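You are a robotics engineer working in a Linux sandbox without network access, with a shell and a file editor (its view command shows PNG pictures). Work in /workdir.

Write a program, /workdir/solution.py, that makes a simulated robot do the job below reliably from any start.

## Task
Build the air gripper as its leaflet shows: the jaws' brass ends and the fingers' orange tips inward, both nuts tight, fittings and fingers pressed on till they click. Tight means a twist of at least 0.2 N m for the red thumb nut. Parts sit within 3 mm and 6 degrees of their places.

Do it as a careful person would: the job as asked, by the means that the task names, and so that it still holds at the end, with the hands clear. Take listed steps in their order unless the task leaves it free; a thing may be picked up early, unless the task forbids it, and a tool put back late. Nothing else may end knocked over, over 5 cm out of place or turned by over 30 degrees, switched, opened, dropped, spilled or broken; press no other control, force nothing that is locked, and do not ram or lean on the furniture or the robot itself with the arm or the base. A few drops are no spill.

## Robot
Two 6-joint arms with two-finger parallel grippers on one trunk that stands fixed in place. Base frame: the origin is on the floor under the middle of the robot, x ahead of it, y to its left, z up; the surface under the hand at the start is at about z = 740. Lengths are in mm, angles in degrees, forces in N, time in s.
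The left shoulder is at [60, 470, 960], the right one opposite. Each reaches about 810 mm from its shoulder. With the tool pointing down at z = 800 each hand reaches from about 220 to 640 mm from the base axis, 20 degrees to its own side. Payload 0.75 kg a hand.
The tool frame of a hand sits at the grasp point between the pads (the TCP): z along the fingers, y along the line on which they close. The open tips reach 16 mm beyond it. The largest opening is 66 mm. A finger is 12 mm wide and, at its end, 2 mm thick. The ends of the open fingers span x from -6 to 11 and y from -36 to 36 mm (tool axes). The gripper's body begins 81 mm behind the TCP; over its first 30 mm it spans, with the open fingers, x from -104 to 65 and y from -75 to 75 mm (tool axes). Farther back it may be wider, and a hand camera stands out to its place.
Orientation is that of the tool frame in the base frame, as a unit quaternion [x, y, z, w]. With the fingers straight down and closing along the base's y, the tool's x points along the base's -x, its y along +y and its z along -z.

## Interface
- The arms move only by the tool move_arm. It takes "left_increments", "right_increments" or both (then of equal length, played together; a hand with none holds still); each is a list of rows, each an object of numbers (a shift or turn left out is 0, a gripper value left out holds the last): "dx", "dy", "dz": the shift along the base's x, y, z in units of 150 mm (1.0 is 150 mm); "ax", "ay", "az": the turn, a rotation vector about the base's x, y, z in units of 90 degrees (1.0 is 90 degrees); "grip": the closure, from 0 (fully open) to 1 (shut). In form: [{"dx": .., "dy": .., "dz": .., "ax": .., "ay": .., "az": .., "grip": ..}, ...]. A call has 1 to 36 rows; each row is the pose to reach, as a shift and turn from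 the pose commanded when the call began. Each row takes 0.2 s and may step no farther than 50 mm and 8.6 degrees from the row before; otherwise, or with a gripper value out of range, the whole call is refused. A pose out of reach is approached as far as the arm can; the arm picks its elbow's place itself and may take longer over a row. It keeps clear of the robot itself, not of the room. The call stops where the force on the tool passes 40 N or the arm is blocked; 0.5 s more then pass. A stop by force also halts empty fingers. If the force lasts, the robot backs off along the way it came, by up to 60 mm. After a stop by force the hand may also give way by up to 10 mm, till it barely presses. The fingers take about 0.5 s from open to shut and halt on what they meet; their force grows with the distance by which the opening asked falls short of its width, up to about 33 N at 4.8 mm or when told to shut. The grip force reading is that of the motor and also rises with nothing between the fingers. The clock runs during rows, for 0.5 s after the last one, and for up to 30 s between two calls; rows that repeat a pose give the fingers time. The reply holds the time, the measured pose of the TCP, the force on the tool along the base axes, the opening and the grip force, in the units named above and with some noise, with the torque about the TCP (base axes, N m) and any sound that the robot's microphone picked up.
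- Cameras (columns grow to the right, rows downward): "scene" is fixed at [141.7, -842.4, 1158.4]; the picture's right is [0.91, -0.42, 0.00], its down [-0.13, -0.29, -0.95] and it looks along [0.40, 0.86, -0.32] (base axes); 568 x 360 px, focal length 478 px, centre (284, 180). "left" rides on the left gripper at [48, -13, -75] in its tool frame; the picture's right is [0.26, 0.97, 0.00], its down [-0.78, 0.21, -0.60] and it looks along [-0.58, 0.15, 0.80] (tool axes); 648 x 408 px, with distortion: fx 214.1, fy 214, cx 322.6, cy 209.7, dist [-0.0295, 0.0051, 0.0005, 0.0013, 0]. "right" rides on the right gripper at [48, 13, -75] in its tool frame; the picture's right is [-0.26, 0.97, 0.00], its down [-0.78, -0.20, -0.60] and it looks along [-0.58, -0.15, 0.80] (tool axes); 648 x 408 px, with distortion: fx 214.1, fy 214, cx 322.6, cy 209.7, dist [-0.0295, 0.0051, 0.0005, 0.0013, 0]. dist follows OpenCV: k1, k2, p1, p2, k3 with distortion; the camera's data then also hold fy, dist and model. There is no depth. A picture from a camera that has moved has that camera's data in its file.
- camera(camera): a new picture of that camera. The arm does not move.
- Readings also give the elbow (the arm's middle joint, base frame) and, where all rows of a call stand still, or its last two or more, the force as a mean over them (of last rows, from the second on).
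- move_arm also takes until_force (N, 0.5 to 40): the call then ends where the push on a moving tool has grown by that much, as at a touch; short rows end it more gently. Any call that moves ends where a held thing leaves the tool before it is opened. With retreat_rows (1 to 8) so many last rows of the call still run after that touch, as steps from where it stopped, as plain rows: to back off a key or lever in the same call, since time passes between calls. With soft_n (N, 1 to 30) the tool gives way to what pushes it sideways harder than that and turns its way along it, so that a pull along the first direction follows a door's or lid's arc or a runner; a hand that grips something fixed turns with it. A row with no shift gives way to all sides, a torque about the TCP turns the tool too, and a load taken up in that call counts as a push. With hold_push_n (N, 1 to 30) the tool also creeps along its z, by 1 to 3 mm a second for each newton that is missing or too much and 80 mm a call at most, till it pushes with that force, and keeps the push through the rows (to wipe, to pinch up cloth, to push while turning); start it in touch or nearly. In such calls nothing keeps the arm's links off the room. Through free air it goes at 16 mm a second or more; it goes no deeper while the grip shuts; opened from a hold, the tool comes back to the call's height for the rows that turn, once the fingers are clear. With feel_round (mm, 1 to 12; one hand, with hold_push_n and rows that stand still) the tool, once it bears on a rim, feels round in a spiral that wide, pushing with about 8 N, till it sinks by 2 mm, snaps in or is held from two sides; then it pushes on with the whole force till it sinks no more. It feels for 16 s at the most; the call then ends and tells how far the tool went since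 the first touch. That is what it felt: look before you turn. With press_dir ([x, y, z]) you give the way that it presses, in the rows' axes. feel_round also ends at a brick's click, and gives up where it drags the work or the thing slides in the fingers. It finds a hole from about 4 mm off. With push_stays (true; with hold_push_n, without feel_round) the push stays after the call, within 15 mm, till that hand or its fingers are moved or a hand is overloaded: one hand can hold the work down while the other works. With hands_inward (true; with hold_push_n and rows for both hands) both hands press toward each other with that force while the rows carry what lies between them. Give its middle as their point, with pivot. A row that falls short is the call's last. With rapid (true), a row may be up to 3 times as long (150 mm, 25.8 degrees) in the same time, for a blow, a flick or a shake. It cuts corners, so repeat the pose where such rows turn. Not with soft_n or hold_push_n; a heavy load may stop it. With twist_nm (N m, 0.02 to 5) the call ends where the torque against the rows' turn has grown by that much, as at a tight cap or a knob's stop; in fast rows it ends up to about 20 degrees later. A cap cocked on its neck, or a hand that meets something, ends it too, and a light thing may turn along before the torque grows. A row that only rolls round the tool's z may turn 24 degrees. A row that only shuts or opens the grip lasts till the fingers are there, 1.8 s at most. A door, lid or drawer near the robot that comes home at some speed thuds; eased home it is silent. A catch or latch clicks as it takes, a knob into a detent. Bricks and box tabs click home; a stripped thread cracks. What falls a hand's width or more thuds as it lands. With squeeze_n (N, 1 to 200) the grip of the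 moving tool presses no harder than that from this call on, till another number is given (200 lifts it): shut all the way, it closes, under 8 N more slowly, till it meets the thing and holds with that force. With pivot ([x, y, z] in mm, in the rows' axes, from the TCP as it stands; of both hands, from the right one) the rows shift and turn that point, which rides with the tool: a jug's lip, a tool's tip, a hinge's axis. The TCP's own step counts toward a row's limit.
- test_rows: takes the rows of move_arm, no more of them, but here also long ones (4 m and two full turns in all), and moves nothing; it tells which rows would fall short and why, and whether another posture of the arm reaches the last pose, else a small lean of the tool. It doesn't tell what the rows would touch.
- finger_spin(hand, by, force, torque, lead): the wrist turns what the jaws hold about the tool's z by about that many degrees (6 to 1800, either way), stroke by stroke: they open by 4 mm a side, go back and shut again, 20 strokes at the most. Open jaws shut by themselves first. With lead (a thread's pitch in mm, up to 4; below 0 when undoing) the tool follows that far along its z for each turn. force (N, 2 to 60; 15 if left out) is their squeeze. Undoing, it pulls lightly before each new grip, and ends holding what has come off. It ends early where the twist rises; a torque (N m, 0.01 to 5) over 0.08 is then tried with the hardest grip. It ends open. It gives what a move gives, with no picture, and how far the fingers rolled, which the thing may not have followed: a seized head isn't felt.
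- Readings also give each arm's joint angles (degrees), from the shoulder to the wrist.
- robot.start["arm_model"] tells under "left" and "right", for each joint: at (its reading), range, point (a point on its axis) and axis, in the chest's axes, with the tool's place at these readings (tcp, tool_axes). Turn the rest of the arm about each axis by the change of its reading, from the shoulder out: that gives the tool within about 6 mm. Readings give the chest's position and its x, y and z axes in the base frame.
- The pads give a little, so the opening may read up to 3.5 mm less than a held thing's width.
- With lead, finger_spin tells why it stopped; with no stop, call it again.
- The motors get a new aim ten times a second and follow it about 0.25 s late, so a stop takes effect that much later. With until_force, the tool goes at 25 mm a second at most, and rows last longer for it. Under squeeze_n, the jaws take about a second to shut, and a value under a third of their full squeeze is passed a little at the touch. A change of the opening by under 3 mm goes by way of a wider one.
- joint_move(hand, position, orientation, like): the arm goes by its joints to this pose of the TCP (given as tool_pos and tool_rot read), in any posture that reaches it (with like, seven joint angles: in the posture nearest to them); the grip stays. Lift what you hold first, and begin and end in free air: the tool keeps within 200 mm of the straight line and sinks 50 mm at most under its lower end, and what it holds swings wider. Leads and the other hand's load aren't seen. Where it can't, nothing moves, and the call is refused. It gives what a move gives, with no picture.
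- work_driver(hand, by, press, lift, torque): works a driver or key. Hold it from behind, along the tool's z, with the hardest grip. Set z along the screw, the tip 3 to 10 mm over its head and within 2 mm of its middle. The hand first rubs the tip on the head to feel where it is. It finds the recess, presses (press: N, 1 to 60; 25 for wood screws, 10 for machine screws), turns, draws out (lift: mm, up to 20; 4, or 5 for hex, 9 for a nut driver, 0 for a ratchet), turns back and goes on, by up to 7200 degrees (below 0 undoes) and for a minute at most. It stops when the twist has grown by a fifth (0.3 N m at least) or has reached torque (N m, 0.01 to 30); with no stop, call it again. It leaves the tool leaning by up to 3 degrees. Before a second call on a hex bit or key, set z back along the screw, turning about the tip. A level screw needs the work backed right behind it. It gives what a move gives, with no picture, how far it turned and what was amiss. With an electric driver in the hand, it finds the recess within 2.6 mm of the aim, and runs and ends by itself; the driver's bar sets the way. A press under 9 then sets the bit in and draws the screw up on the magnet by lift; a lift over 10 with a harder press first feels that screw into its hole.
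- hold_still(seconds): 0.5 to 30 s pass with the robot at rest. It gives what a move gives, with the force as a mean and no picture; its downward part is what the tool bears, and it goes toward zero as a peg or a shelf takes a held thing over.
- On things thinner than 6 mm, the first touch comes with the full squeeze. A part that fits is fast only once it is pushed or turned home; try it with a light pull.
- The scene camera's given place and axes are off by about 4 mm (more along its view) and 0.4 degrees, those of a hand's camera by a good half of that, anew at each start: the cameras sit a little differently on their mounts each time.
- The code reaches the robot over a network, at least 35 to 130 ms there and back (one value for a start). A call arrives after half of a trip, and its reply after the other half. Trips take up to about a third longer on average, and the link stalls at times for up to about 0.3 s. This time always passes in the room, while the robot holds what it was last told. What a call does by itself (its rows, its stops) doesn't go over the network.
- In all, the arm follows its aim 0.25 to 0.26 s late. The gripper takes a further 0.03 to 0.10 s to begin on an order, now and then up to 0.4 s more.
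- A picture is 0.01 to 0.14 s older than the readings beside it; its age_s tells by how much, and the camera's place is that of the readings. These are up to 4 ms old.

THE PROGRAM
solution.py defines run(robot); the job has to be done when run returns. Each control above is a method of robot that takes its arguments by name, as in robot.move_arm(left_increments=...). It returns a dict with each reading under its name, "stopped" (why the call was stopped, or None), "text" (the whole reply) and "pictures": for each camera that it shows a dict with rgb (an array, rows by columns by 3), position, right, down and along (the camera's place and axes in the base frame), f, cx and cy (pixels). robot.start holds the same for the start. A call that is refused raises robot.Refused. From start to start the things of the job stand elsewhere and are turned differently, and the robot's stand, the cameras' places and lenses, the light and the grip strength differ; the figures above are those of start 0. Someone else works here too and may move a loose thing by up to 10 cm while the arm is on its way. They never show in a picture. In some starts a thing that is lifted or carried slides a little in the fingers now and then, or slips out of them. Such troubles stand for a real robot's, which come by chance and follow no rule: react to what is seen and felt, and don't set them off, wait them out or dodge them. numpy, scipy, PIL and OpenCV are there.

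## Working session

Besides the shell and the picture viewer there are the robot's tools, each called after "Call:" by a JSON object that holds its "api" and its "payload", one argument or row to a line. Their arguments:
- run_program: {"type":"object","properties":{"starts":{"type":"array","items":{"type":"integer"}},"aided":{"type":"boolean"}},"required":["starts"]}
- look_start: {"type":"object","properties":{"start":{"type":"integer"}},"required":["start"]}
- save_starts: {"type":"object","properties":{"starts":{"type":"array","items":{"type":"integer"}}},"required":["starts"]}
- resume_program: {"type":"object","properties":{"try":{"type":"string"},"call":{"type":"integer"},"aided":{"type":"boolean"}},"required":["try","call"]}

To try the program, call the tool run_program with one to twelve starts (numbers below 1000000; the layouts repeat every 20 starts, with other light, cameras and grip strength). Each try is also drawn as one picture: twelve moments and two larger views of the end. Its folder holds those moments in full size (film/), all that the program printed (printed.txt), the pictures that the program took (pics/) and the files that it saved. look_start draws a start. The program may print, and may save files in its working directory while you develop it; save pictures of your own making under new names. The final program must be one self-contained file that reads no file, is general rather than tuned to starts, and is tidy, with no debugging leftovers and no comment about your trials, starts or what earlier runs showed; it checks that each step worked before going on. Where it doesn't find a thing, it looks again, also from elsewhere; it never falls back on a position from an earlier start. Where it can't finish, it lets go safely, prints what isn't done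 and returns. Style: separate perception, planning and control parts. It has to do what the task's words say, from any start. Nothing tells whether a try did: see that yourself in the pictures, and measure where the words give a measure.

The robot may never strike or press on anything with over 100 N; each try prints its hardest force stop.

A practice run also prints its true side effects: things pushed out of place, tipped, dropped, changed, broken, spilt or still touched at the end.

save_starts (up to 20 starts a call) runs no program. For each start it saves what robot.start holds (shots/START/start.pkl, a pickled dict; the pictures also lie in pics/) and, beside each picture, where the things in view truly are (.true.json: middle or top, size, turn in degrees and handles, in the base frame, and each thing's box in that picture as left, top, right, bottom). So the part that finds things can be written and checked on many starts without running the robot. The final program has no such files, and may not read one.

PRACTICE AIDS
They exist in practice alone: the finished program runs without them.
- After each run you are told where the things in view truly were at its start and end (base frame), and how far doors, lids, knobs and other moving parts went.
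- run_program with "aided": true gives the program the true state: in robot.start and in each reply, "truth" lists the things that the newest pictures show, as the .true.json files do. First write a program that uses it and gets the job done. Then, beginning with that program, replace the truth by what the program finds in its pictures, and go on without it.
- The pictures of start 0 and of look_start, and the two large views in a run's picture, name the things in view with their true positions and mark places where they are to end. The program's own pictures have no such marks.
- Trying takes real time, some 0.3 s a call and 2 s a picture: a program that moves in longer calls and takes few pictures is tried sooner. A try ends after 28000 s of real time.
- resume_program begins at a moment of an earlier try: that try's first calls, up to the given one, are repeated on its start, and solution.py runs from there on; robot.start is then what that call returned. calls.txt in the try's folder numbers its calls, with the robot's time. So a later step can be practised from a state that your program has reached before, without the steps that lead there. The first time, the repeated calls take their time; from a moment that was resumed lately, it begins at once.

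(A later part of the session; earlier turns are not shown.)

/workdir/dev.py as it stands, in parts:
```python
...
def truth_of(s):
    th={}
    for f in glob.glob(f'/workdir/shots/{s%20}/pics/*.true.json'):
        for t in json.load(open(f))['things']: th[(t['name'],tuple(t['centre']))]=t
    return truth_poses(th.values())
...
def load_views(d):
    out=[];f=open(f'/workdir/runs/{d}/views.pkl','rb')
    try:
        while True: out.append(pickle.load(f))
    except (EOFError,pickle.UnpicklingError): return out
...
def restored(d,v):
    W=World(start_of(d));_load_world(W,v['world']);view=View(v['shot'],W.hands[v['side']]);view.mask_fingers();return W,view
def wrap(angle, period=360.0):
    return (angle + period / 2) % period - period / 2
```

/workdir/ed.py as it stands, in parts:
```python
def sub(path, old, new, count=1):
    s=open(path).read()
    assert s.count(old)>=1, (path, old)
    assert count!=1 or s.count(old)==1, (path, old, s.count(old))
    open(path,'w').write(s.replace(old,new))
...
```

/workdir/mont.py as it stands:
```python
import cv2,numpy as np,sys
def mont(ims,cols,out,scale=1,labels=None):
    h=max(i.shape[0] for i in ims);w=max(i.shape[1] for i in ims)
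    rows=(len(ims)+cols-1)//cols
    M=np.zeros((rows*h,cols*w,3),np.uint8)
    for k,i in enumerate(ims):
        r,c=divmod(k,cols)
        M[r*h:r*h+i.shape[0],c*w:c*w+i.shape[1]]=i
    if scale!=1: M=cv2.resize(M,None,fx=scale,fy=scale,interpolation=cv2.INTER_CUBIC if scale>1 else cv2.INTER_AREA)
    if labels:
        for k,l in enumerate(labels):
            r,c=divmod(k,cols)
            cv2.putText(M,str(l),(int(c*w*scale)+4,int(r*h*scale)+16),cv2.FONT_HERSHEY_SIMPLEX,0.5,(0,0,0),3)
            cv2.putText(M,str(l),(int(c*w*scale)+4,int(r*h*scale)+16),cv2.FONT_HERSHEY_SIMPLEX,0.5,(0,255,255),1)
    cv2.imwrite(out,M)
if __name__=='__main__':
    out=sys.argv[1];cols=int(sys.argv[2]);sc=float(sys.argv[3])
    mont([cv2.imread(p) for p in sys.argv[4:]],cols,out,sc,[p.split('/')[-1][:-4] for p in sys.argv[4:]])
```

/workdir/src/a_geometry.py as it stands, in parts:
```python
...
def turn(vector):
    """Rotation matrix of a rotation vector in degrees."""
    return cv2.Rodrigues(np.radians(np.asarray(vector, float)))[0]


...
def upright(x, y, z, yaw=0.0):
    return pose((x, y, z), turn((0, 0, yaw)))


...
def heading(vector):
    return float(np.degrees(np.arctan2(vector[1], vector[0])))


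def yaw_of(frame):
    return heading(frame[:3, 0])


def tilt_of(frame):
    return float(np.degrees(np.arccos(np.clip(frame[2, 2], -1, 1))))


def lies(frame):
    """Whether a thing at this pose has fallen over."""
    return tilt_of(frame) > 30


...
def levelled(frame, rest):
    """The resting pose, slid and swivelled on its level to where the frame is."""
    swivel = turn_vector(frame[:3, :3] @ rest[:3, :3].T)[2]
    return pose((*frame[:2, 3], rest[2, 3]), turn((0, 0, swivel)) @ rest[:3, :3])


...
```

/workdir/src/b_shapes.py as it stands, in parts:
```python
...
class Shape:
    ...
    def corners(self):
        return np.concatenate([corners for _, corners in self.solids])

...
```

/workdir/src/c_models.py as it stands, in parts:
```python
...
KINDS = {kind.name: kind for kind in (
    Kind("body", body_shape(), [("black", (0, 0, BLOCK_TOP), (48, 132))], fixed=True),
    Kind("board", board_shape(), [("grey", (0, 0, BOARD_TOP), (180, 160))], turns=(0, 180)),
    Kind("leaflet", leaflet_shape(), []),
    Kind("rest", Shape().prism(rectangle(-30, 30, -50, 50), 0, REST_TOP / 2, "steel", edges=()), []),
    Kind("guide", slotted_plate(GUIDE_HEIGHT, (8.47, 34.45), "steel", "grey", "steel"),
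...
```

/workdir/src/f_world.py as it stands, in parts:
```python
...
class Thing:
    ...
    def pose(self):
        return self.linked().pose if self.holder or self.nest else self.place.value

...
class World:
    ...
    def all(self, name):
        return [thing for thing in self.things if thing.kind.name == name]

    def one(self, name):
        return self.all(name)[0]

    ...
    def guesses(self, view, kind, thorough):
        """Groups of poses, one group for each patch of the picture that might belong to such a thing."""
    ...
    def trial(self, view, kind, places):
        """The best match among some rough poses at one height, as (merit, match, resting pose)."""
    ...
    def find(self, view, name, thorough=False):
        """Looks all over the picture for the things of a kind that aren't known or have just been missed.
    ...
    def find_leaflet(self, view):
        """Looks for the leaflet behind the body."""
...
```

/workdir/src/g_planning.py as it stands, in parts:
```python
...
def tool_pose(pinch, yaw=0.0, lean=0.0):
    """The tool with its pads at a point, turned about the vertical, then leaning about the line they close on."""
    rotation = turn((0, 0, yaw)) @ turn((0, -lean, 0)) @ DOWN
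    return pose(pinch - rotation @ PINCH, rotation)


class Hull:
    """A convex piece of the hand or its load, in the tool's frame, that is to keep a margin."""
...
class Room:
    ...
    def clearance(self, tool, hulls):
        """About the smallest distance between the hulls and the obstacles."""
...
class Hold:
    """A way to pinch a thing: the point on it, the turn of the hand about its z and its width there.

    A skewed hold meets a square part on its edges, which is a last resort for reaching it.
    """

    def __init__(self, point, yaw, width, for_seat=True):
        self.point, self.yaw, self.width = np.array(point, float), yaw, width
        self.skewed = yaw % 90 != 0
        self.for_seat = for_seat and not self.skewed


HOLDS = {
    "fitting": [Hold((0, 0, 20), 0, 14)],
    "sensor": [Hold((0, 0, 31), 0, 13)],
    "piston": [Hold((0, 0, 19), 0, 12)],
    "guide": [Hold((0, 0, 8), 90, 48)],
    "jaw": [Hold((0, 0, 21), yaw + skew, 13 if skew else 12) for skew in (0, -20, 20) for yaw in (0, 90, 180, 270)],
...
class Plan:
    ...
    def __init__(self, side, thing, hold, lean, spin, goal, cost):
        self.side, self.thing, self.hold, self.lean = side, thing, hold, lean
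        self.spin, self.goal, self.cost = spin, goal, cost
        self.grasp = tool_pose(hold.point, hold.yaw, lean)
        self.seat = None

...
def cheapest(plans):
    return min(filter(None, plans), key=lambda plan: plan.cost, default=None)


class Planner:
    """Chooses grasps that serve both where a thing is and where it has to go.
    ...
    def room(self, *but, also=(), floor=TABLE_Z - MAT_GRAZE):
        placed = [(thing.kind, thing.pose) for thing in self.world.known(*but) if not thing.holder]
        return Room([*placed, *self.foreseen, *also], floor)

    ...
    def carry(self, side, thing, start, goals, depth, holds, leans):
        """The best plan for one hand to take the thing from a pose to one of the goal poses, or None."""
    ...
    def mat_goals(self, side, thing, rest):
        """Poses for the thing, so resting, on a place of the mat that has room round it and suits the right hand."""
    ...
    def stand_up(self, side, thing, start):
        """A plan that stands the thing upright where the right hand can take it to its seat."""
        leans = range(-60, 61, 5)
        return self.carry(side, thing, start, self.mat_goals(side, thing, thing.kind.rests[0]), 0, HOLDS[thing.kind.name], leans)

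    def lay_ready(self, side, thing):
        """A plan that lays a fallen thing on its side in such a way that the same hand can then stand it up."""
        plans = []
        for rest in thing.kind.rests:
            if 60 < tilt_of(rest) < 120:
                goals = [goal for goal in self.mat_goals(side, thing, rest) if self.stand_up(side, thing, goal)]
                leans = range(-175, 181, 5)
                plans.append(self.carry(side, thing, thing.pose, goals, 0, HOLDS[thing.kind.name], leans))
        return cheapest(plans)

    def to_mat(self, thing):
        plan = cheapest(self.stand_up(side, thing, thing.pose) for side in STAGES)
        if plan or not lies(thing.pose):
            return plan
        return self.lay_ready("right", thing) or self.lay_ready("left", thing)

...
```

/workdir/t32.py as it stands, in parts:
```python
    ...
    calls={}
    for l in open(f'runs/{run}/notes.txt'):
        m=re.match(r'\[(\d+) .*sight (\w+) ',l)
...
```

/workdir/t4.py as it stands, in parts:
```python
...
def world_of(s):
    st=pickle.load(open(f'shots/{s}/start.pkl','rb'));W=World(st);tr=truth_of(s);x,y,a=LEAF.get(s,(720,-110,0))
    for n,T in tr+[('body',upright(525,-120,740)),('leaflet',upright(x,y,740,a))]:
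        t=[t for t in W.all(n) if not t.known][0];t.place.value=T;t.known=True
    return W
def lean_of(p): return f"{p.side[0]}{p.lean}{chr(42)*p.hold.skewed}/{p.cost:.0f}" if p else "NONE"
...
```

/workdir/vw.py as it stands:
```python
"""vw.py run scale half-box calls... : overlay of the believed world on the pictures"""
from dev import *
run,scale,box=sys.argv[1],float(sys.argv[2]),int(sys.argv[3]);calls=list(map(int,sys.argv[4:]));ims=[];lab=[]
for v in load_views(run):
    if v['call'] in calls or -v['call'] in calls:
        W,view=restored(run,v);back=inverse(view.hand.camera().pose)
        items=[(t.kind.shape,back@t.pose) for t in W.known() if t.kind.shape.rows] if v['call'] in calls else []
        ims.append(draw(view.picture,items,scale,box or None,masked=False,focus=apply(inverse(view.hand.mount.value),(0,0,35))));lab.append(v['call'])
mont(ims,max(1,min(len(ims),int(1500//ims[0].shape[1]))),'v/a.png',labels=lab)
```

View /workdir/v/a.png

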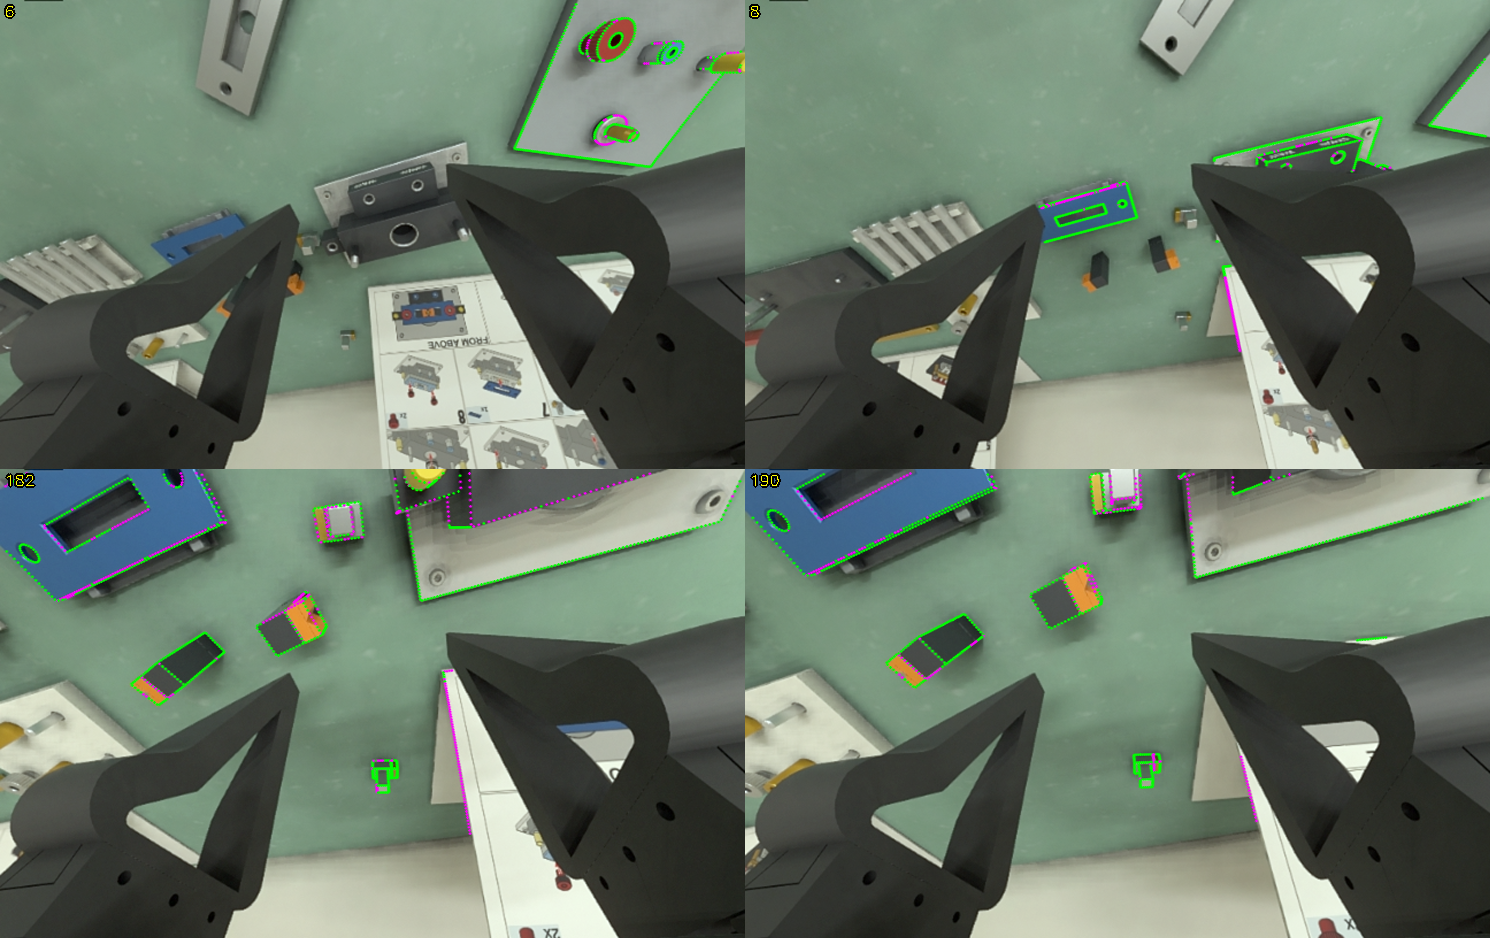

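```bash
cd /workdir && for r in runs/*; do if grep -q "left the tool" $r/notes.txt 2>/dev/null; then echo "== $r"; grep -h "PLAN\|!!.*left the tool\|LOST\|FOUND\|NOT FIN" $r/notes.txt | awk '/PLAN/{p=$0; if(f){print "      next: " $0; f=0}; next} /left the tool/{print p; print "   " substr($0,1,70); f=1; next} {if(f) print "   " $0}' | cut -c1-150; fi; done
```

```text
== runs/011_start4
[108 209s] PLAN nut right lean 0 yaw -127 seat 0
   [109 212s]    !! move_arm stopped in row 4 (right hand): the held thin
      next: [162 387s] PLAN nut right lean 16 yaw -127 seat 17
== runs/012_start1
[44 92s] PLAN nut right lean 8 yaw -123 seat 12
   [101 289s]    !! move_arm stopped in row 3 (right hand): the held thin
      next: [103 291s] PLAN nut right lean 20 yaw -123 seat 21
[103 291s] PLAN nut right lean 20 yaw -123 seat 21
   [115 311s]    !! move_arm stopped in row 5 (right hand): the held thin
== runs/012_start5
[51 104s] PLAN nut right lean 0 yaw -121 seat 0
   [101 305s]    !! move_arm stopped in row 7 (right hand): the held thin
      next: [103 307s] PLAN nut left lean 5 yaw 144 [330. -50.] 6
== runs/016_start32
[91 248s] PLAN jaw right lean -110  yaw -133 (array([ 303.4, -317.8]), 96) 18
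   [98 290s]    !! move_arm stopped in row 7 (right hand): the held thing
   [98 290s] LOST jaw [ 245.2 -323.2  830.4]
   [102 296s] FOUND jaw True 0.6 [ 265.  -340.4  748.7] 51 94
      next: [102 296s] PLAN jaw right lean 90  yaw 58 (array([ 284.9, -324.7]), 93) 39
== runs/016_start33

   [18 45s]    !! move_arm stopped in row 1 (left hand): the held thing l
   [18 45s] LOST piston [490.   97.4 778. ]
   [22 51s] FOUND piston True 0.51 [489.5  98.7 756. ] 0 0
      next: [22 51s] PLAN piston left lean 5  yaw 135 (array([310., -60.]), 0) 7
== runs/021_start203
[12 32s] PLAN jaw right lean 35  yaw -149 (array([ 422.6, -338.5]), 0) 56
   [19 48s]    !! move_arm stopped in row 9 (right hand): the held thing 
   [19 48s] LOST jaw [ 612.3 -177.7  823. ]
   [29 106s] FOUND jaw True 0.45 [ 631.3 -112.7  748.2] 137 92
      next: [29 106s] PLAN fitting right lean 24  yaw -109 seat 38
[163 389s] PLAN piston right lean 4  yaw -121 seat 13
   [172 407s]    !! move_arm stopped in row 9 (right hand): the held thin
   [172 407s] LOST piston [454.9 -89.9 819.1]
   [176 413s] FOUND piston True 0.51 [392.7 -81.5 740. ] 0 0
      next: [176 413s] PLAN piston right lean 4  yaw -135 seat 13
== runs/021_start204
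[12 33s] PLAN finger right lean 40  yaw 165 (array([ 455.7, -270. ]), 0) 81
   [18 52s]    !! move_arm stopped in row 4 (right hand): the held thing 
   [20 61s] LOST finger [ 453.  -267.5  761. ]
   [44 126s] FOUND finger True 0.48 [ 642.3 -157.8  748.9] -99 73
      next: [44 126s] PLAN fitting right lean 0  yaw -127 seat 2
[256 503s] PLAN cover right lean 4  yaw -99 seat 20
   [264 522s]    !! move_arm stopped in row 9 (right hand): the held thin
   [264 522s] LOST cover [ 532.3 -219.   859.3]
   [297 612s] LOST cover [ 532.3 -219.   859.3]
   [329 699s] NOT FINISHED Unfinished('no cover was found within reach')
== runs/021_start220
[164 289s] PLAN guide right lean 4  yaw -78 seat 19
   [172 307s]    !! move_arm stopped in row 8 (right hand): the held thin
   [172 307s] LOST guide [ 488.6 -148.5  846.1]
   [176 315s] FOUND guide True 0.65 [ 397.  -202.2  740. ] 10 0
      next: [176 315s] PLAN guide right lean 4  yaw -80 seat 19
```

```bash
cd /workdir && sed -n 290,336p runs/021_start204/notes.txt | cut -c1-170; python3 vw.py 021_start204 0.76 0 268 270 272 274 276 278 280 282 284
```

```text
[256 503s] PLAN cover right lean 4  yaw -99 seat 20
[258 510s]    look right rest MISS; sensor 0.59
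[258 510s]    sight cover 0.56 
[259 514s] lined up [ 0.7  1.1  1.5 -0.2 -0.2 -0.2]
[260 515s] at take, off [-0.3 -0.7 -1.6  0.   0.3 -0. ]
[261 516s] closed 47.3 22.2 [-1.4 -0.8 -1.3  0.1  0.4  0.1]
[263 518s]    look right cover MISS; rest MISS
[263 518s]    sight cover(held) 0.50 
[263 518s] in hand [ 1.   0.2  1.5  1.1 -0.  -0.2]
[264 522s]    !! move_arm stopped in row 9 (right hand): the held thing left the tool; the commanded pose is now the measured one
[264 522s] SETBACK in deliver stopped in row 9 (right hand): the held thing left the tool; the commanded pose is now the measured one
[264 522s] SETBACK the fingers don't hold the part
[264 522s] LOST cover [ 532.3 -219.   859.3]
[268 530s]    look right sensor 0.56; fitting 0.55
[270 535s]    look right fitting MISS; sensor 0.57
[272 541s]    look right rest MISS; sensor MISS
[274 548s]    look right jaw 0.36; guide 0.37
[276 555s]    look right sensor 0.58; jaw 0.44
[278 561s]    look right sensor 0.60; jaw 0.41
[280 567s]    look right sensor 0.59; jaw 0.42
[282 572s]    look right sensor 0.57; rest MISS
[284 578s]    look right finger 0.47; rest MISS
[286 584s]    look right jaw 0.41; fitting 0.58
[288 589s]    look right sensor MISS; fitting MISS
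[290 595s]    look right fitting 0.46; jaw MISS
[293 604s]    look left nut MISS; sensor MISS
[295 608s]    look left nut 0.55; nut 0.61
[297 612s]    look left nut MISS; nut 0.58
[297 612s] LOST cover [ 532.3 -219.   859.3]
[300 619s]    look right sensor 0.56; fitting 0.55
[302 624s]    look right fitting MISS; sensor 0.60
[304 629s]    look right rest MISS; sensor MISS
[306 637s]    look right jaw 0.37; guide 0.38
[308 643s]    look right sensor 0.59; jaw MISS
[310 650s]    look right jaw 0.45; sensor 0.63
[312 655s]    look right sensor 0.59; jaw 0.43
[314 660s]    look right sensor 0.61; rest MISS
[316 666s]    look right finger 0.48; rest MISS
[318 671s]    look right jaw 0.41; fitting 0.56
[320 676s]    look right sensor MISS; fitting MISS
[322 682s]    look right fitting 0.45; nut MISS
[325 690s]    look left nut MISS; sensor MISS
[327 695s]    look left nut 0.58; nut 0.63
[329 699s]    look left nut MISS; nut 0.57
[329 699s] NOT FINISHED Unfinished('no cover was found within reach')
[330 703s] END real 1384 cpu 202
```

View /workdir/v/a.png

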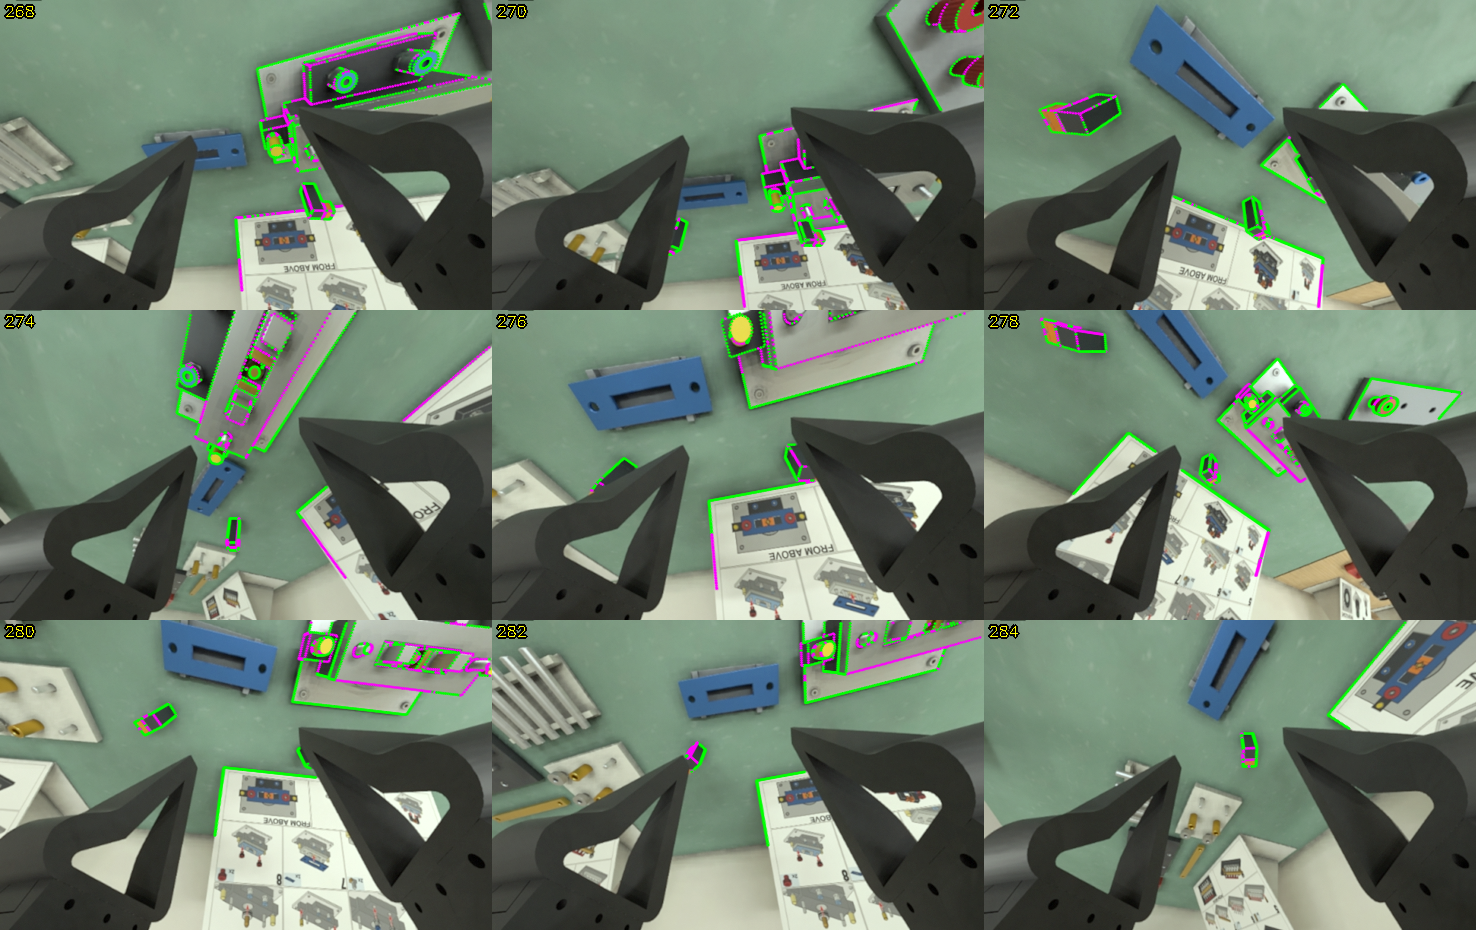

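```bash
cd /workdir && cat > t35.py <<'E'
from dev import *
import pickle
rows=[]
runs=[r for r in sorted(os.listdir('runs')) if r.startswith(('019','020','021'))]
for run in runs[int(sys.argv[1])::2]:
    s=int(run.split('start')[1]);truth=truth_of(s)
    V=[v for v in load_views(run)]
    end=int(next(l for l in open(f'runs/{run}/notes.txt') if 'WORLD' in l)[1:].split()[0])
    for v in V:
        if v['side']!='right' or v['call']>end: continue
        W,view=restored(run,v)
        W.find(view,'body');W.find_leaflet(view)
        off=W.one('body').pose[:3,3]-(525,-120,740) if W.one('body').known else np.zeros(3)
        for name in ('guide','cover','finger','jaw'):
            keep={t:t.known for t in W.all(name)+([W.one('rest')] if name=='cover' else [])}
            for t in keep: t.known=False
            kind=KINDS[name]
            for g in W.guesses(view,kind,False):
                merit,m,place=W.trial(view,kind,g)
                if merit<0.25: continue
                d=min((np.linalg.norm((place[:3,3]-off-T[:3,3])[:2]),abs(wrap(yaw_of(place)-yaw_of(T),360/len(kind.turns)))) for n,T in truth if n==name)
                rows.append((name,run,v['call'],merit,m.share,m.expected,d[0],d[1],place[:3,3]))
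            for t,k in keep.items(): t.known=k
pickle.dump(rows,open(f'/tmp/t35_{sys.argv[1]}.pkl','wb'))
E
(python3 t35.py 0 & python3 t35.py 1; wait); cat > t35b.py <<'E'
import pickle,numpy as np
rows=sum((pickle.load(open(f'/tmp/t35_{k}.pkl','rb')) for k in (0,1)),[])
for name in ('guide','cover','finger','jaw'):
    T=[r for r in rows if r[0]==name and r[6]<22 and r[7]<25];F=[r for r in rows if r[0]==name and not(r[6]<22 and r[7]<25)]
    print(name,'true',len(T),np.percentile([r[3] for r in T],[0,5,10,25,50,90]).round(2),'false',len(F))
    for r in sorted(F,key=lambda r:-r[3])[:12]: print('   ',r[1],r[2],'%.2f share %.2f exp %.0f d %.0f a %.0f'%r[3:8],r[8].round())
E
python3 t35b.py
```

```text
guide true 53 [0.46 0.51 0.56 0.61 0.64 0.7 ] false 13
    021_start219 8 0.41 share 0.50 exp 40 d 430 a 38 [ 750. -186.  740.]
    021_start216 10 0.35 share 0.73 exp 157 d 338 a 6 [683.  -3. 740.]
    020_start210 14 0.34 share 0.54 exp 142 d 343 a 12 [ 738. -252.  740.]
    021_start203 6 0.32 share 0.86 exp 199 d 282 a 74 [427.  66. 740.]
    021_start204 12 0.32 share 0.74 exp 129 d 230 a 14 [361. -22. 740.]
    021_start220 8 0.32 share 0.60 exp 113 d 253 a 80 [483.  37. 740.]
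    019_start53 8 0.31 share 0.64 exp 139 d 287 a 62 [467.  36. 740.]
    021_start218 8 0.30 share 0.71 exp 147 d 329 a 44 [472.  21. 740.]
    019_start55 6 0.28 share 0.85 exp 210 d 410 a 85 [450.  60. 740.]
    019_start56 10 0.28 share 1.00 exp 233 d 155 a 7 [ 560. -142.  740.]
    021_start215 6 0.27 share 0.88 exp 215 d 409 a 85 [449.  59. 740.]
    019_start44 12 0.27 share 0.88 exp 148 d 230 a 14 [363. -22. 740.]
cover true 77 [0.39 0.4  0.42 0.47 0.55 0.63] false 2
    020_start210 12 0.40 share 0.72 exp 165 d 27 a 1 [ 530. -299.  752.]
    019_start47 14 0.38 share 0.92 exp 193 d 25 a 0 [ 525. -343.  752.]
finger true 189 [0.38 0.42 0.45 0.5  0.57 0.66] false 0
jaw true 264 [0.25 0.33 0.35 0.39 0.44 0.54] false 24
    021_start205 6 0.33 share 1.00 exp 29 d 259 a 77 [ 781. -133.  740.]
    021_start205 6 0.31 share 1.00 exp 28 d 244 a 107 [ 816. -233.  740.]
    019_start56 8 0.28 share 1.00 exp 31 d 133 a 51 [ 755. -172.  740.]
    021_start219 8 0.27 share 0.69 exp 44 d 190 a 130 [ 348. -202.  740.]
    020_start201 10 0.27 share 0.56 exp 24 d 99 a 26 [ 669. -238.  740.]
    019_start56 6 0.27 share 1.00 exp 29 d 110 a 96 [ 720. -190.  740.]
    019_start56 8 0.26 share 0.51 exp 21 d 171 a 108 [ 473. -202.  740.]
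    020_start210 10 0.26 share 0.49 exp 20 d 89 a 166 [ 689. -227.  740.]
    019_start56 6 0.26 share 1.00 exp 31 d 102 a 137 [724. -93. 740.]
    020_start210 6 0.26 share 1.00 exp 47 d 220 a 1 [ 400. -163.  740.]
    021_start216 8 0.26 share 1.00 exp 31 d 134 a 52 [ 752. -172.  740.]
    021_start212 6 0.26 share 1.00 exp 58 d 240 a 98 [ 355. -180.  740.]
```

```bash
cd /workdir && cat t4.py t33.py; cat > t36.py <<'E'
from dev import *
run='021_start203'
V={v['call']:v for v in load_views(run)}
for c in (31,254):
    W,view=restored(run,V[c])
    if c==254: W.find(view,'jaw',True)
    P=Planner(W)
    for t in W.all('jaw'):
        if lies(t.pose):
            print(c,t.pose[:3,3],'axis',t.pose[:3,2],'y',t.pose[:3,1],t.known)
            t0=time.time();p=P.to_mat(t);print(p and (p.side,p.lean,p.hold.yaw,p.cost,tilt_of(p.goal),tilt_of(p.take)),time.time()-t0)
E
python3 t36.py; python3 vw.py 021_start203 1.15 0 14 29 31 254
```

```text
from dev import *
LEAF={0:(719,-88,0),1:(711,-75,-1),2:(724,-114,1),3:(708,-100,1),4:(715,-90,-1),5:(716,-127,1),6:(730,-103,-1),7:(730,-123,0),8:(723,-128,-2),9:(718,-128,-1),10:(726,-119,0),16:(661,-15,1),19:(676,11,-9)}
def world_of(s):
    st=pickle.load(open(f'shots/{s}/start.pkl','rb'));W=World(st);tr=truth_of(s);x,y,a=LEAF.get(s,(720,-110,0))
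    for n,T in tr+[('body',upright(525,-120,740)),('leaflet',upright(x,y,740,a))]:
        t=[t for t in W.all(n) if not t.known][0];t.place.value=T;t.known=True
    return W
def lean_of(p): return f"{p.side[0]}{p.lean}{chr(42)*p.hold.skewed}/{p.cost:.0f}" if p else "NONE"
def slack_of(W,p): return W.hands[p.side].linkage.slack(p.take) if p else 0
if __name__=='__main__':
  for s in map(int,sys.argv[1:]):
    W=world_of(s);P=Planner(W);out=[];t0=time.time();seats=seats_in_order(W.one('body'))
    for name,k in (('jaw',7),('finger',12)):
        for t in W.all(name):
            now=P.to_mat(t);L=Planner(W,seats[:k]);later=L.to_mat(t)
            out.append(f"{name[:3]}({t.pose[0,3]:.0f},{t.pose[1,3]:.0f}) {lean_of(now)} s{slack_of(W,now):.0f} | {lean_of(later)} s{slack_of(W,later):.0f};")
    print(s,' '.join(out),round(time.time()-t0))
"""random layouts, ideal execution of the planner"""
from dev import *
import traceback
LEAF=[(719,-88,0),(711,-75,-1),(724,-114,1),(708,-100,1),(716,-127,1),(730,-103,-1),(723,-128,-2),(661,-15,1),(676,11,-9)]
TR=[truth_of(s) for s in range(20)]
def layout(seed):
    rng=np.random.default_rng(seed);x,y,a=LEAF[rng.integers(len(LEAF))]
    placed=[('body',upright(525,-120,740)),('leaflet',upright(x,y,740,a))]
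    def free(n,T):
        k=KINDS[n];room=Room([(KINDS[m],P) for m,P in placed],0)
        return room.clearance(T,[Hull(k.corners)])>14
    for n in ('board','cover','guide','jaw','jaw','finger','finger'):
        for _ in range(500):
            c=[P for m,P in TR[rng.integers(20)] if m==n]
            if not c: continue
            P=c[rng.integers(len(c))]
            T=upright(*(P[:2,3]+rng.uniform(-18,18,2)),P[2,3],yaw_of(P)+rng.uniform(-12,12))
            if free(n,T): break
        placed.append((n,T))
    return placed
def world(seed):
    st=pickle.load(open(f'shots/{seed%20}/start.pkl','rb'));W=World(st);L=layout(seed)
    B=dict(L)['board'];C=dict(L)['cover']
    L+=[(n,B@pose(p)) for n in NESTS for p in NESTS[n]]+[('rest',levelled(C,upright(0,0,740)))]
    for n,T in L:
        t=[t for t in W.all(n) if not t.known][0];t.place.value=T;t.known=True
    return W
def do(plan,out):
    t=plan.thing;out.append(f"{t.kind.name[:3]}:{plan.side[0]}{plan.lean}{'*'*plan.hold.skewed}/{plan.cost:.0f}"+('S' if plan.seat else ''))
    t.place.value=plan.seat.pose@plan.goal if plan.seat else plan.goal
    if plan.seat: t.seat,plan.seat.part=plan.seat,t
    else: t.staged=True
def simulate(seed):
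    W=world(seed);P=Planner(W);seats=seats_in_order(W.one('body'));out=[]
    for name in ('jaw','finger'):
        last=max(i for i,s in enumerate(seats) if s.name==name)
        for t in W.all(name):
            now,later=P.to_mat(t),Planner(W,seats[:last]).to_mat(t)
            if now and (not later or later.cost>now.cost+3): do(now,out)
    for seat in seats:
        for _ in range(4):
            spare=[t for t in W.all(seat.name) if not t.seat]
            plans=list(filter(None,(P.next_move(t,seat) for t in spare)))
            if not plans: return 'FAIL '+seat.name+str([(t.pose[:2,3].round().tolist(),round(yaw_of(t.pose))) for t in spare]),out
            do(min(plans,key=lambda p:(not p.seat,p.cost)),out)
            if seat.part: break
        else: return 'LOOP '+seat.name,out
    return 'ok',out
if __name__=='__main__':
    for seed in range(int(sys.argv[1]),int(sys.argv[2])):
        t0=time.time()
        try: r,out=simulate(seed)
        except Exception: r,out=traceback.format_exc(),[]
        print(seed,r,round(time.time()-t0),' '.join(o for o in out if int(o.split('/')[1].rstrip('S'))>45),flush=True)
31 [ 631.1 -112.3  748.1] axis [-0.7  0.7 -0. ] y [ 0.7  0.7 -0. ] True
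None 29.702638149261475Traceback (most recent call last):
  File "/workdir/t36.py", line 6, in <module>
    if c==254: W.find(view,'jaw',True)
               ~~~~~~^^^^^^^^^^^^^^^^^
  File "/workdir/src/f_world.py", line 310, in find
    if thorough: note("FOUND", name, thing.known, round(merit, 2), thing.pose[:3, 3], round(yaw_of(thing.pose)), round(tilt_of(thing.pose)))  # dev
                 ~~~~^^^^^^^^^^^^^^^^^^^^^^^^^^^^^^^^^^^^^^^^^^^^^^^^^^^^^^^^^^^^^^^^^^^^^^^^^^^^^^^^^^^^^^^^^^^^^^^^^^^^^^^^^^^^^^^^^^^^^^^
  File "<string>", line 29, in note
NameError: name '_TAP' is not defined. Did you mean: '_Tap'?
```

View /workdir/v/a.png

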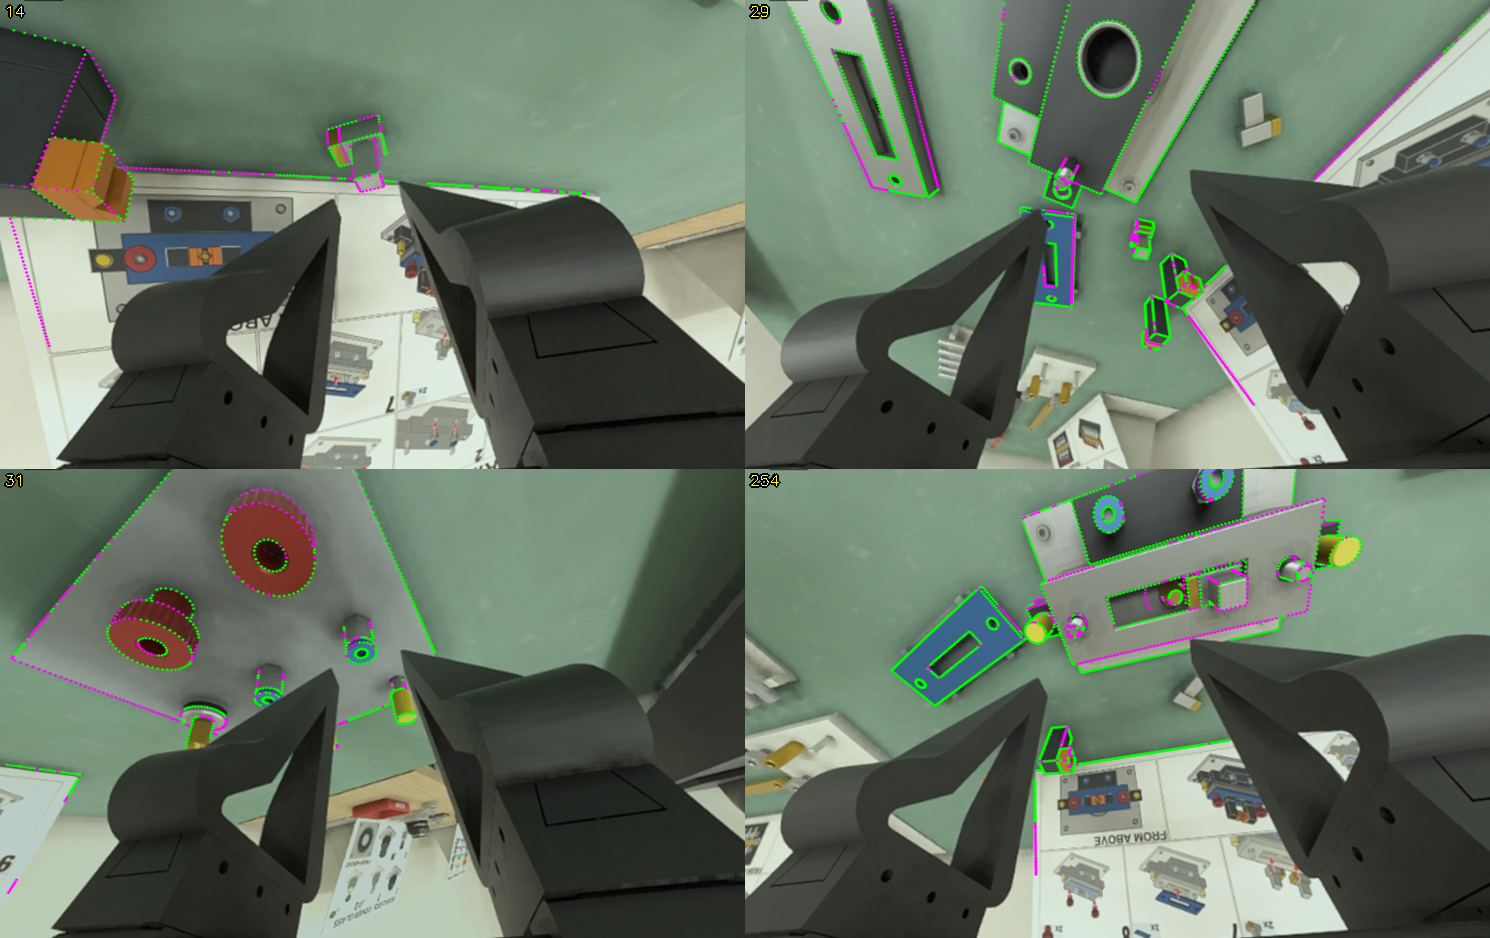

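```bash
cd /workdir && cp -r src old/src_021 && cat ed.py && python3 - <<'E'
from ed import *
# --- holds
sub(G,'''    A skewed hold meets a square part on its edges, which is a last resort for reaching it.
    """

    def __init__(self, point, yaw, width, for_seat=True):
        self.point, self.yaw, self.width = np.array(point, float), yaw, width
        self.skewed = yaw % 90 != 0
        self.for_seat = for_seat and not self.skewed
''','''    A skewed hold meets a square part on its edges, which is a last resort for reaching it. An endwise
    hold takes a fallen part between its foot and its top.
    """

    def __init__(self, point, yaw, width, for_seat=True, endwise=False):
        self.point, self.yaw, self.width, self.endwise = np.array(point, float), yaw, width, endwise
        self.skewed = yaw % 90 != 0
        self.for_seat = for_seat and not self.skewed

    def grasp(self, lean):
        """The tool's pose in the thing's frame."""
        return pose(self.point, turn((90 * self.endwise, 0, 0))) @ tool_pose(np.zeros(3), self.yaw, lean)


def endwise_holds(kind):
    height = kind.corners[:, 2].max()
    return [Hold((0, 0, height / 2), yaw, height, endwise=True) for yaw in (0, 180)]
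''')
sub(G,"self.grasp = tool_pose(hold.point, hold.yaw, lean)","self.grasp = hold.grasp(lean)")
sub(G,"            grasp = tool_pose(hold.point, hold.yaw, lean)\n","            grasp = hold.grasp(lean)\n")
sub(G,'''        plans = []
        for rest in thing.kind.rests:
            if 60 < tilt_of(rest) < 120:
                goals = [goal for goal in self.mat_goals(side, thing, rest) if self.stand_up(side, thing, goal)]
                leans = range(-175, 181, 5)
                plans.append(self.carry(side, thing, thing.pose, goals, 0, HOLDS[thing.kind.name], leans))
        return cheapest(plans)
''','''        kind, leans = thing.kind, range(-175, 181, 5)
        goals = [goal for rest in kind.rests if 60 < tilt_of(rest) < 120 for goal in self.mat_goals(side, thing, rest)]
        while goals:
            plan = self.carry(side, thing, thing.pose, goals, 0, HOLDS[kind.name] + endwise_holds(kind), leans)
            if not plan or self.stand_up(side, thing, plan.goal):
                return plan
            goals = [goal for goal in goals if goal is not plan.goal]
        return None
''')
E
cat > t37.py <<'E'
"""coverage of fallen things near their start places"""
from dev import *
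from t4 import world_of,lean_of
note=lambda *a:None
rng=np.random.default_rng(int(sys.argv[1]))
for k in range(int(sys.argv[2])):
    s=int(rng.integers(20));W=world_of(s);name=rng.choice(['jaw','finger']);t=W.all(name)[rng.integers(2)]
    C=W.one('cover').pose;r=W.one('rest');r.place.value=levelled(C,upright(0,0,740));r.known=True
    p0=t.pose[:2,3].copy();P=Planner(W)
    for _ in range(100):
        rest=t.kind.rests[1+rng.integers(4)]
        T=upright(*(p0+rng.normal(0,22,2)),740,rng.uniform(-180,180))@rest
        if P.room(t,floor=0).clearance(T,[Hull(t.kind.corners)])>2: break
    t.place.value=T;t0=time.time();p=P.to_mat(t)
    print(s,name,T[:2,3].round(),'axis',round(heading(T[:3,2])),'tilt',round(tilt_of(T)),lean_of(p),p and ('END' if p.hold.endwise else '', 'up' if not lies(p.goal) else 'lay'),round(time.time()-t0),flush=True)
E
(timeout 500 python3 t37.py 1 40 > /tmp/a.txt & timeout 500 python3 t37.py 2 40 > /tmp/b.txt; wait); cat /tmp/a.txt /tmp/b.txt
```

```text
def sub(path, old, new, count=1):
    s=open(path).read()
    assert s.count(old)>=1, (path, old)
    assert count!=1 or s.count(old)==1, (path, old, s.count(old))
    open(path,'w').write(s.replace(old,new))
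def between(path, a, b, new):
    s=open(path).read();i=s.index(a);j=s.index(b,i) if b else len(s)
    open(path,'w').write(s[:i]+new+s[j:])
A,B,C,D,E,F,G,H,I=['/workdir/src/'+n+'.py' for n in 'a_geometry b_shapes c_models d_vision e_filter f_world g_planning h_control i_job'.split()]
9 finger [ 553. -301.] axis 22 tilt 72 r70/3 ('', 'lay') 2
17 jaw [ 657. -185.] axis -80 tilt 90 r25/38 ('END', 'lay') 3
17 finger [ 699. -354.] axis -161 tilt 90 r-80/20 ('', 'lay') 1
2 jaw [ 588. -387.] axis -86 tilt 93 r-90/10 ('END', 'lay') 2
0 finger [ 642. -247.] axis -14 tilt 90 r-115/52 ('', 'lay') 2
1 finger [ 663. -249.] axis 79 tilt 90 r-150/48 ('END', 'lay') 3
8 finger [ 595. -312.] axis 75 tilt 72 r60*/108 ('', 'up') 0
18 jaw [ 600. -308.] axis 94 tilt 93 r-90/12 ('END', 'lay') 2
12 jaw [ 638. -364.] axis 143 tilt 96 r180/21 ('END', 'lay') 2
10 finger [ 674. -358.] axis 109 tilt 90 r105/25 ('END', 'lay') 1
13 jaw [ 577. -227.] axis -44 tilt 93 r95/18 ('END', 'lay') 2
1 jaw [ 610. -121.] axis -11 tilt 96 r-110*/133 ('', 'lay') 2
5 jaw [ 611. -364.] axis -160 tilt 90 r60/95 ('', 'up') 0
5 finger [ 662. -266.] axis -122 tilt 90 r-80/24 ('', 'lay') 2
18 jaw [ 599. -319.] axis 113 tilt 96 r-95/8 ('', 'lay') 11
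15 finger [ 601. -375.] axis -111 tilt 90 r90/2 ('END', 'lay') 2
3 finger [ 669. -241.] axis -118 tilt 90 r60*/139 ('', 'up') 1
7 finger [ 622. -119.] axis -42 tilt 90 r-150/51 ('END', 'lay') 1
1 finger [ 668. -218.] axis -87 tilt 90 r-65/38 ('END', 'lay') 3
4 finger [ 592. -379.] axis -28 tilt 90 r-90/3 ('END', 'lay') 2
13 jaw [ 619. -334.] axis -8 tilt 96 r100/16 ('', 'lay') 2
9 finger [ 638. -181.] axis 113 tilt 90 NONE None 0
18 finger [ 652. -215.] axis -177 tilt 73 r-50/45 ('', 'up') 1
14 finger [ 632. -262.] axis -62 tilt 72 r10/67 ('END', 'lay') 3
1 jaw [ 610. -319.] axis 103 tilt 93 r90/13 ('END', 'lay') 2
19 jaw [ 760. -249.] axis -103 tilt 90 NONE None 1
9 jaw [ 577. -374.] axis 141 tilt 93 r-90/14 ('END', 'lay') 2
18 jaw [ 643. -336.] axis 135 tilt 90 r-45/61 ('', 'up') 1
16 finger [ 595. -412.] axis 69 tilt 90 r90/4 ('', 'lay') 2
19 jaw [ 548. -263.] axis 141 tilt 90 r-90/6 ('', 'lay') 8
12 jaw [ 583. -297.] axis 178 tilt 93 r60/97 ('', 'up') 0
11 finger [ 516. -276.] axis 75 tilt 90 r90/9 ('', 'lay') 4
9 finger [ 632. -122.] axis -109 tilt 90 NONE None 1
9 jaw [ 607. -374.] axis -158 tilt 93 r90/14 ('END', 'lay') 5
2 jaw [ 590. -346.] axis 174 tilt 90 r60/92 ('', 'up') 0
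1 finger [ 637. -236.] axis 27 tilt 90 r115/39 ('', 'lay') 1
17 finger [ 643. -249.] axis -50 tilt 90 r-160/31 ('END', 'lay') 2
11 jaw [ 540. -370.] axis -123 tilt 93 r55/83 ('', 'up') 1
0 finger [ 652. -396.] axis 78 tilt 90 r100/20 ('END', 'lay') 1
19 jaw [ 520. -236.] axis -111 tilt 93 r60/88 ('', 'up') 1
16 jaw [ 633. -176.] axis -144 tilt 93 r-80/32 ('', 'lay') 2
16 finger [ 626. -412.] axis 57 tilt 90 r95/12 ('END', 'lay') 4
6 finger [ 646. -290.] axis -28 tilt 90 r65/44 ('END', 'lay') 3
4 finger [ 579. -374.] axis -23 tilt 73 r60*/123 ('', 'up') 0
6 jaw [ 653. -251.] axis -155 tilt 96 r-85/19 ('', 'lay') 3
18 finger [ 574. -272.] axis 38 tilt 90 r-90/7 ('END', 'lay') 1
19 jaw [ 567. -234.] axis 142 tilt 90 r-90/12 ('', 'lay') 6
9 jaw [ 616. -352.] axis -112 tilt 96 r-45/71 ('', 'up') 1
9 finger [ 630. -128.] axis 126 tilt 90 NONE None 1
6 finger [ 666. -236.] axis -57 tilt 90 r-155/52 ('END', 'lay') 3
2 finger [ 536. -396.] axis -150 tilt 72 r-50/53 ('', 'up') 1
12 jaw [ 530. -273.] axis -179 tilt 93 r-90/13 ('END', 'lay') 2
9 jaw [ 575. -347.] axis 92 tilt 90 r0/1 ('END', 'lay') 3
15 finger [ 592. -447.] axis 102 tilt 90 r90/1 ('END', 'lay') 2
1 jaw [ 607. -157.] axis 40 tilt 93 NONE None 1
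16 jaw [ 612. -294.] axis -72 tilt 90 r60*/132 ('', 'up') 0
14 jaw [ 604. -317.] axis 53 tilt 93 r95/20 ('', 'lay') 3
19 jaw [ 730. -320.] axis 103 tilt 93 r-60/68 ('END', 'lay') 1
13 finger [ 654. -163.] axis 113 tilt 72 r25/89 ('END', 'lay') 2
19 finger [ 547. -375.] axis 61 tilt 90 r90/3 ('', 'lay') 2
19 finger [ 601. -348.] axis -98 tilt 72 r-35/47 ('', 'up') 2
16 finger [ 596. -397.] axis -41 tilt 90 r-90/3 ('END', 'lay') 2
10 jaw [ 637. -354.] axis -165 tilt 90 r55*/144 ('', 'up') 0
9 jaw [ 583. -358.] axis 111 tilt 90 r0/0 ('END', 'lay') 3
2 finger [ 582. -396.] axis -142 tilt 90 r-55/68 ('', 'up') 0
11 jaw [ 601. -242.] axis 3 tilt 90 r100/18 ('', 'lay') 12
3 jaw [ 581. -210.] axis -110 tilt 90 r-45/63 ('', 'up') 1
12 jaw [ 601. -341.] axis 121 tilt 96 r95/13 ('', 'lay') 3
14 jaw [ 611. -327.] axis 51 tilt 96 r100/14 ('', 'lay') 9
14 jaw [ 630. -283.] axis -164 tilt 96 r-95/8 ('', 'lay') 4
17 finger [ 697. -284.] axis 154 tilt 72 r-35/47 ('', 'up') 1
1 jaw [ 609. -322.] axis -13 tilt 93 r100/25 ('END', 'lay') 5
3 finger [ 644. -249.] axis -78 tilt 90 r-70/44 ('END', 'lay') 1
14 jaw [ 622. -144.] axis -52 tilt 93 r65/61 ('END', 'lay') 1
17 finger [ 671. -320.] axis 41 tilt 90 NONE None 1
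9 finger [ 639. -114.] axis -129 tilt 73 r-50/49 ('', 'up') 1
4 finger [ 653. -204.] axis 35 tilt 90 r120/59 ('', 'lay') 1
16 finger [ 685. -399.] axis 126 tilt 72 r-45/53 ('', 'up') 1
11 jaw [ 637. -226.] axis -51 tilt 93 r-75/42 ('END', 'lay') 1
14 jaw [ 632. -126.] axis -3 tilt 93 NONE None 1
```

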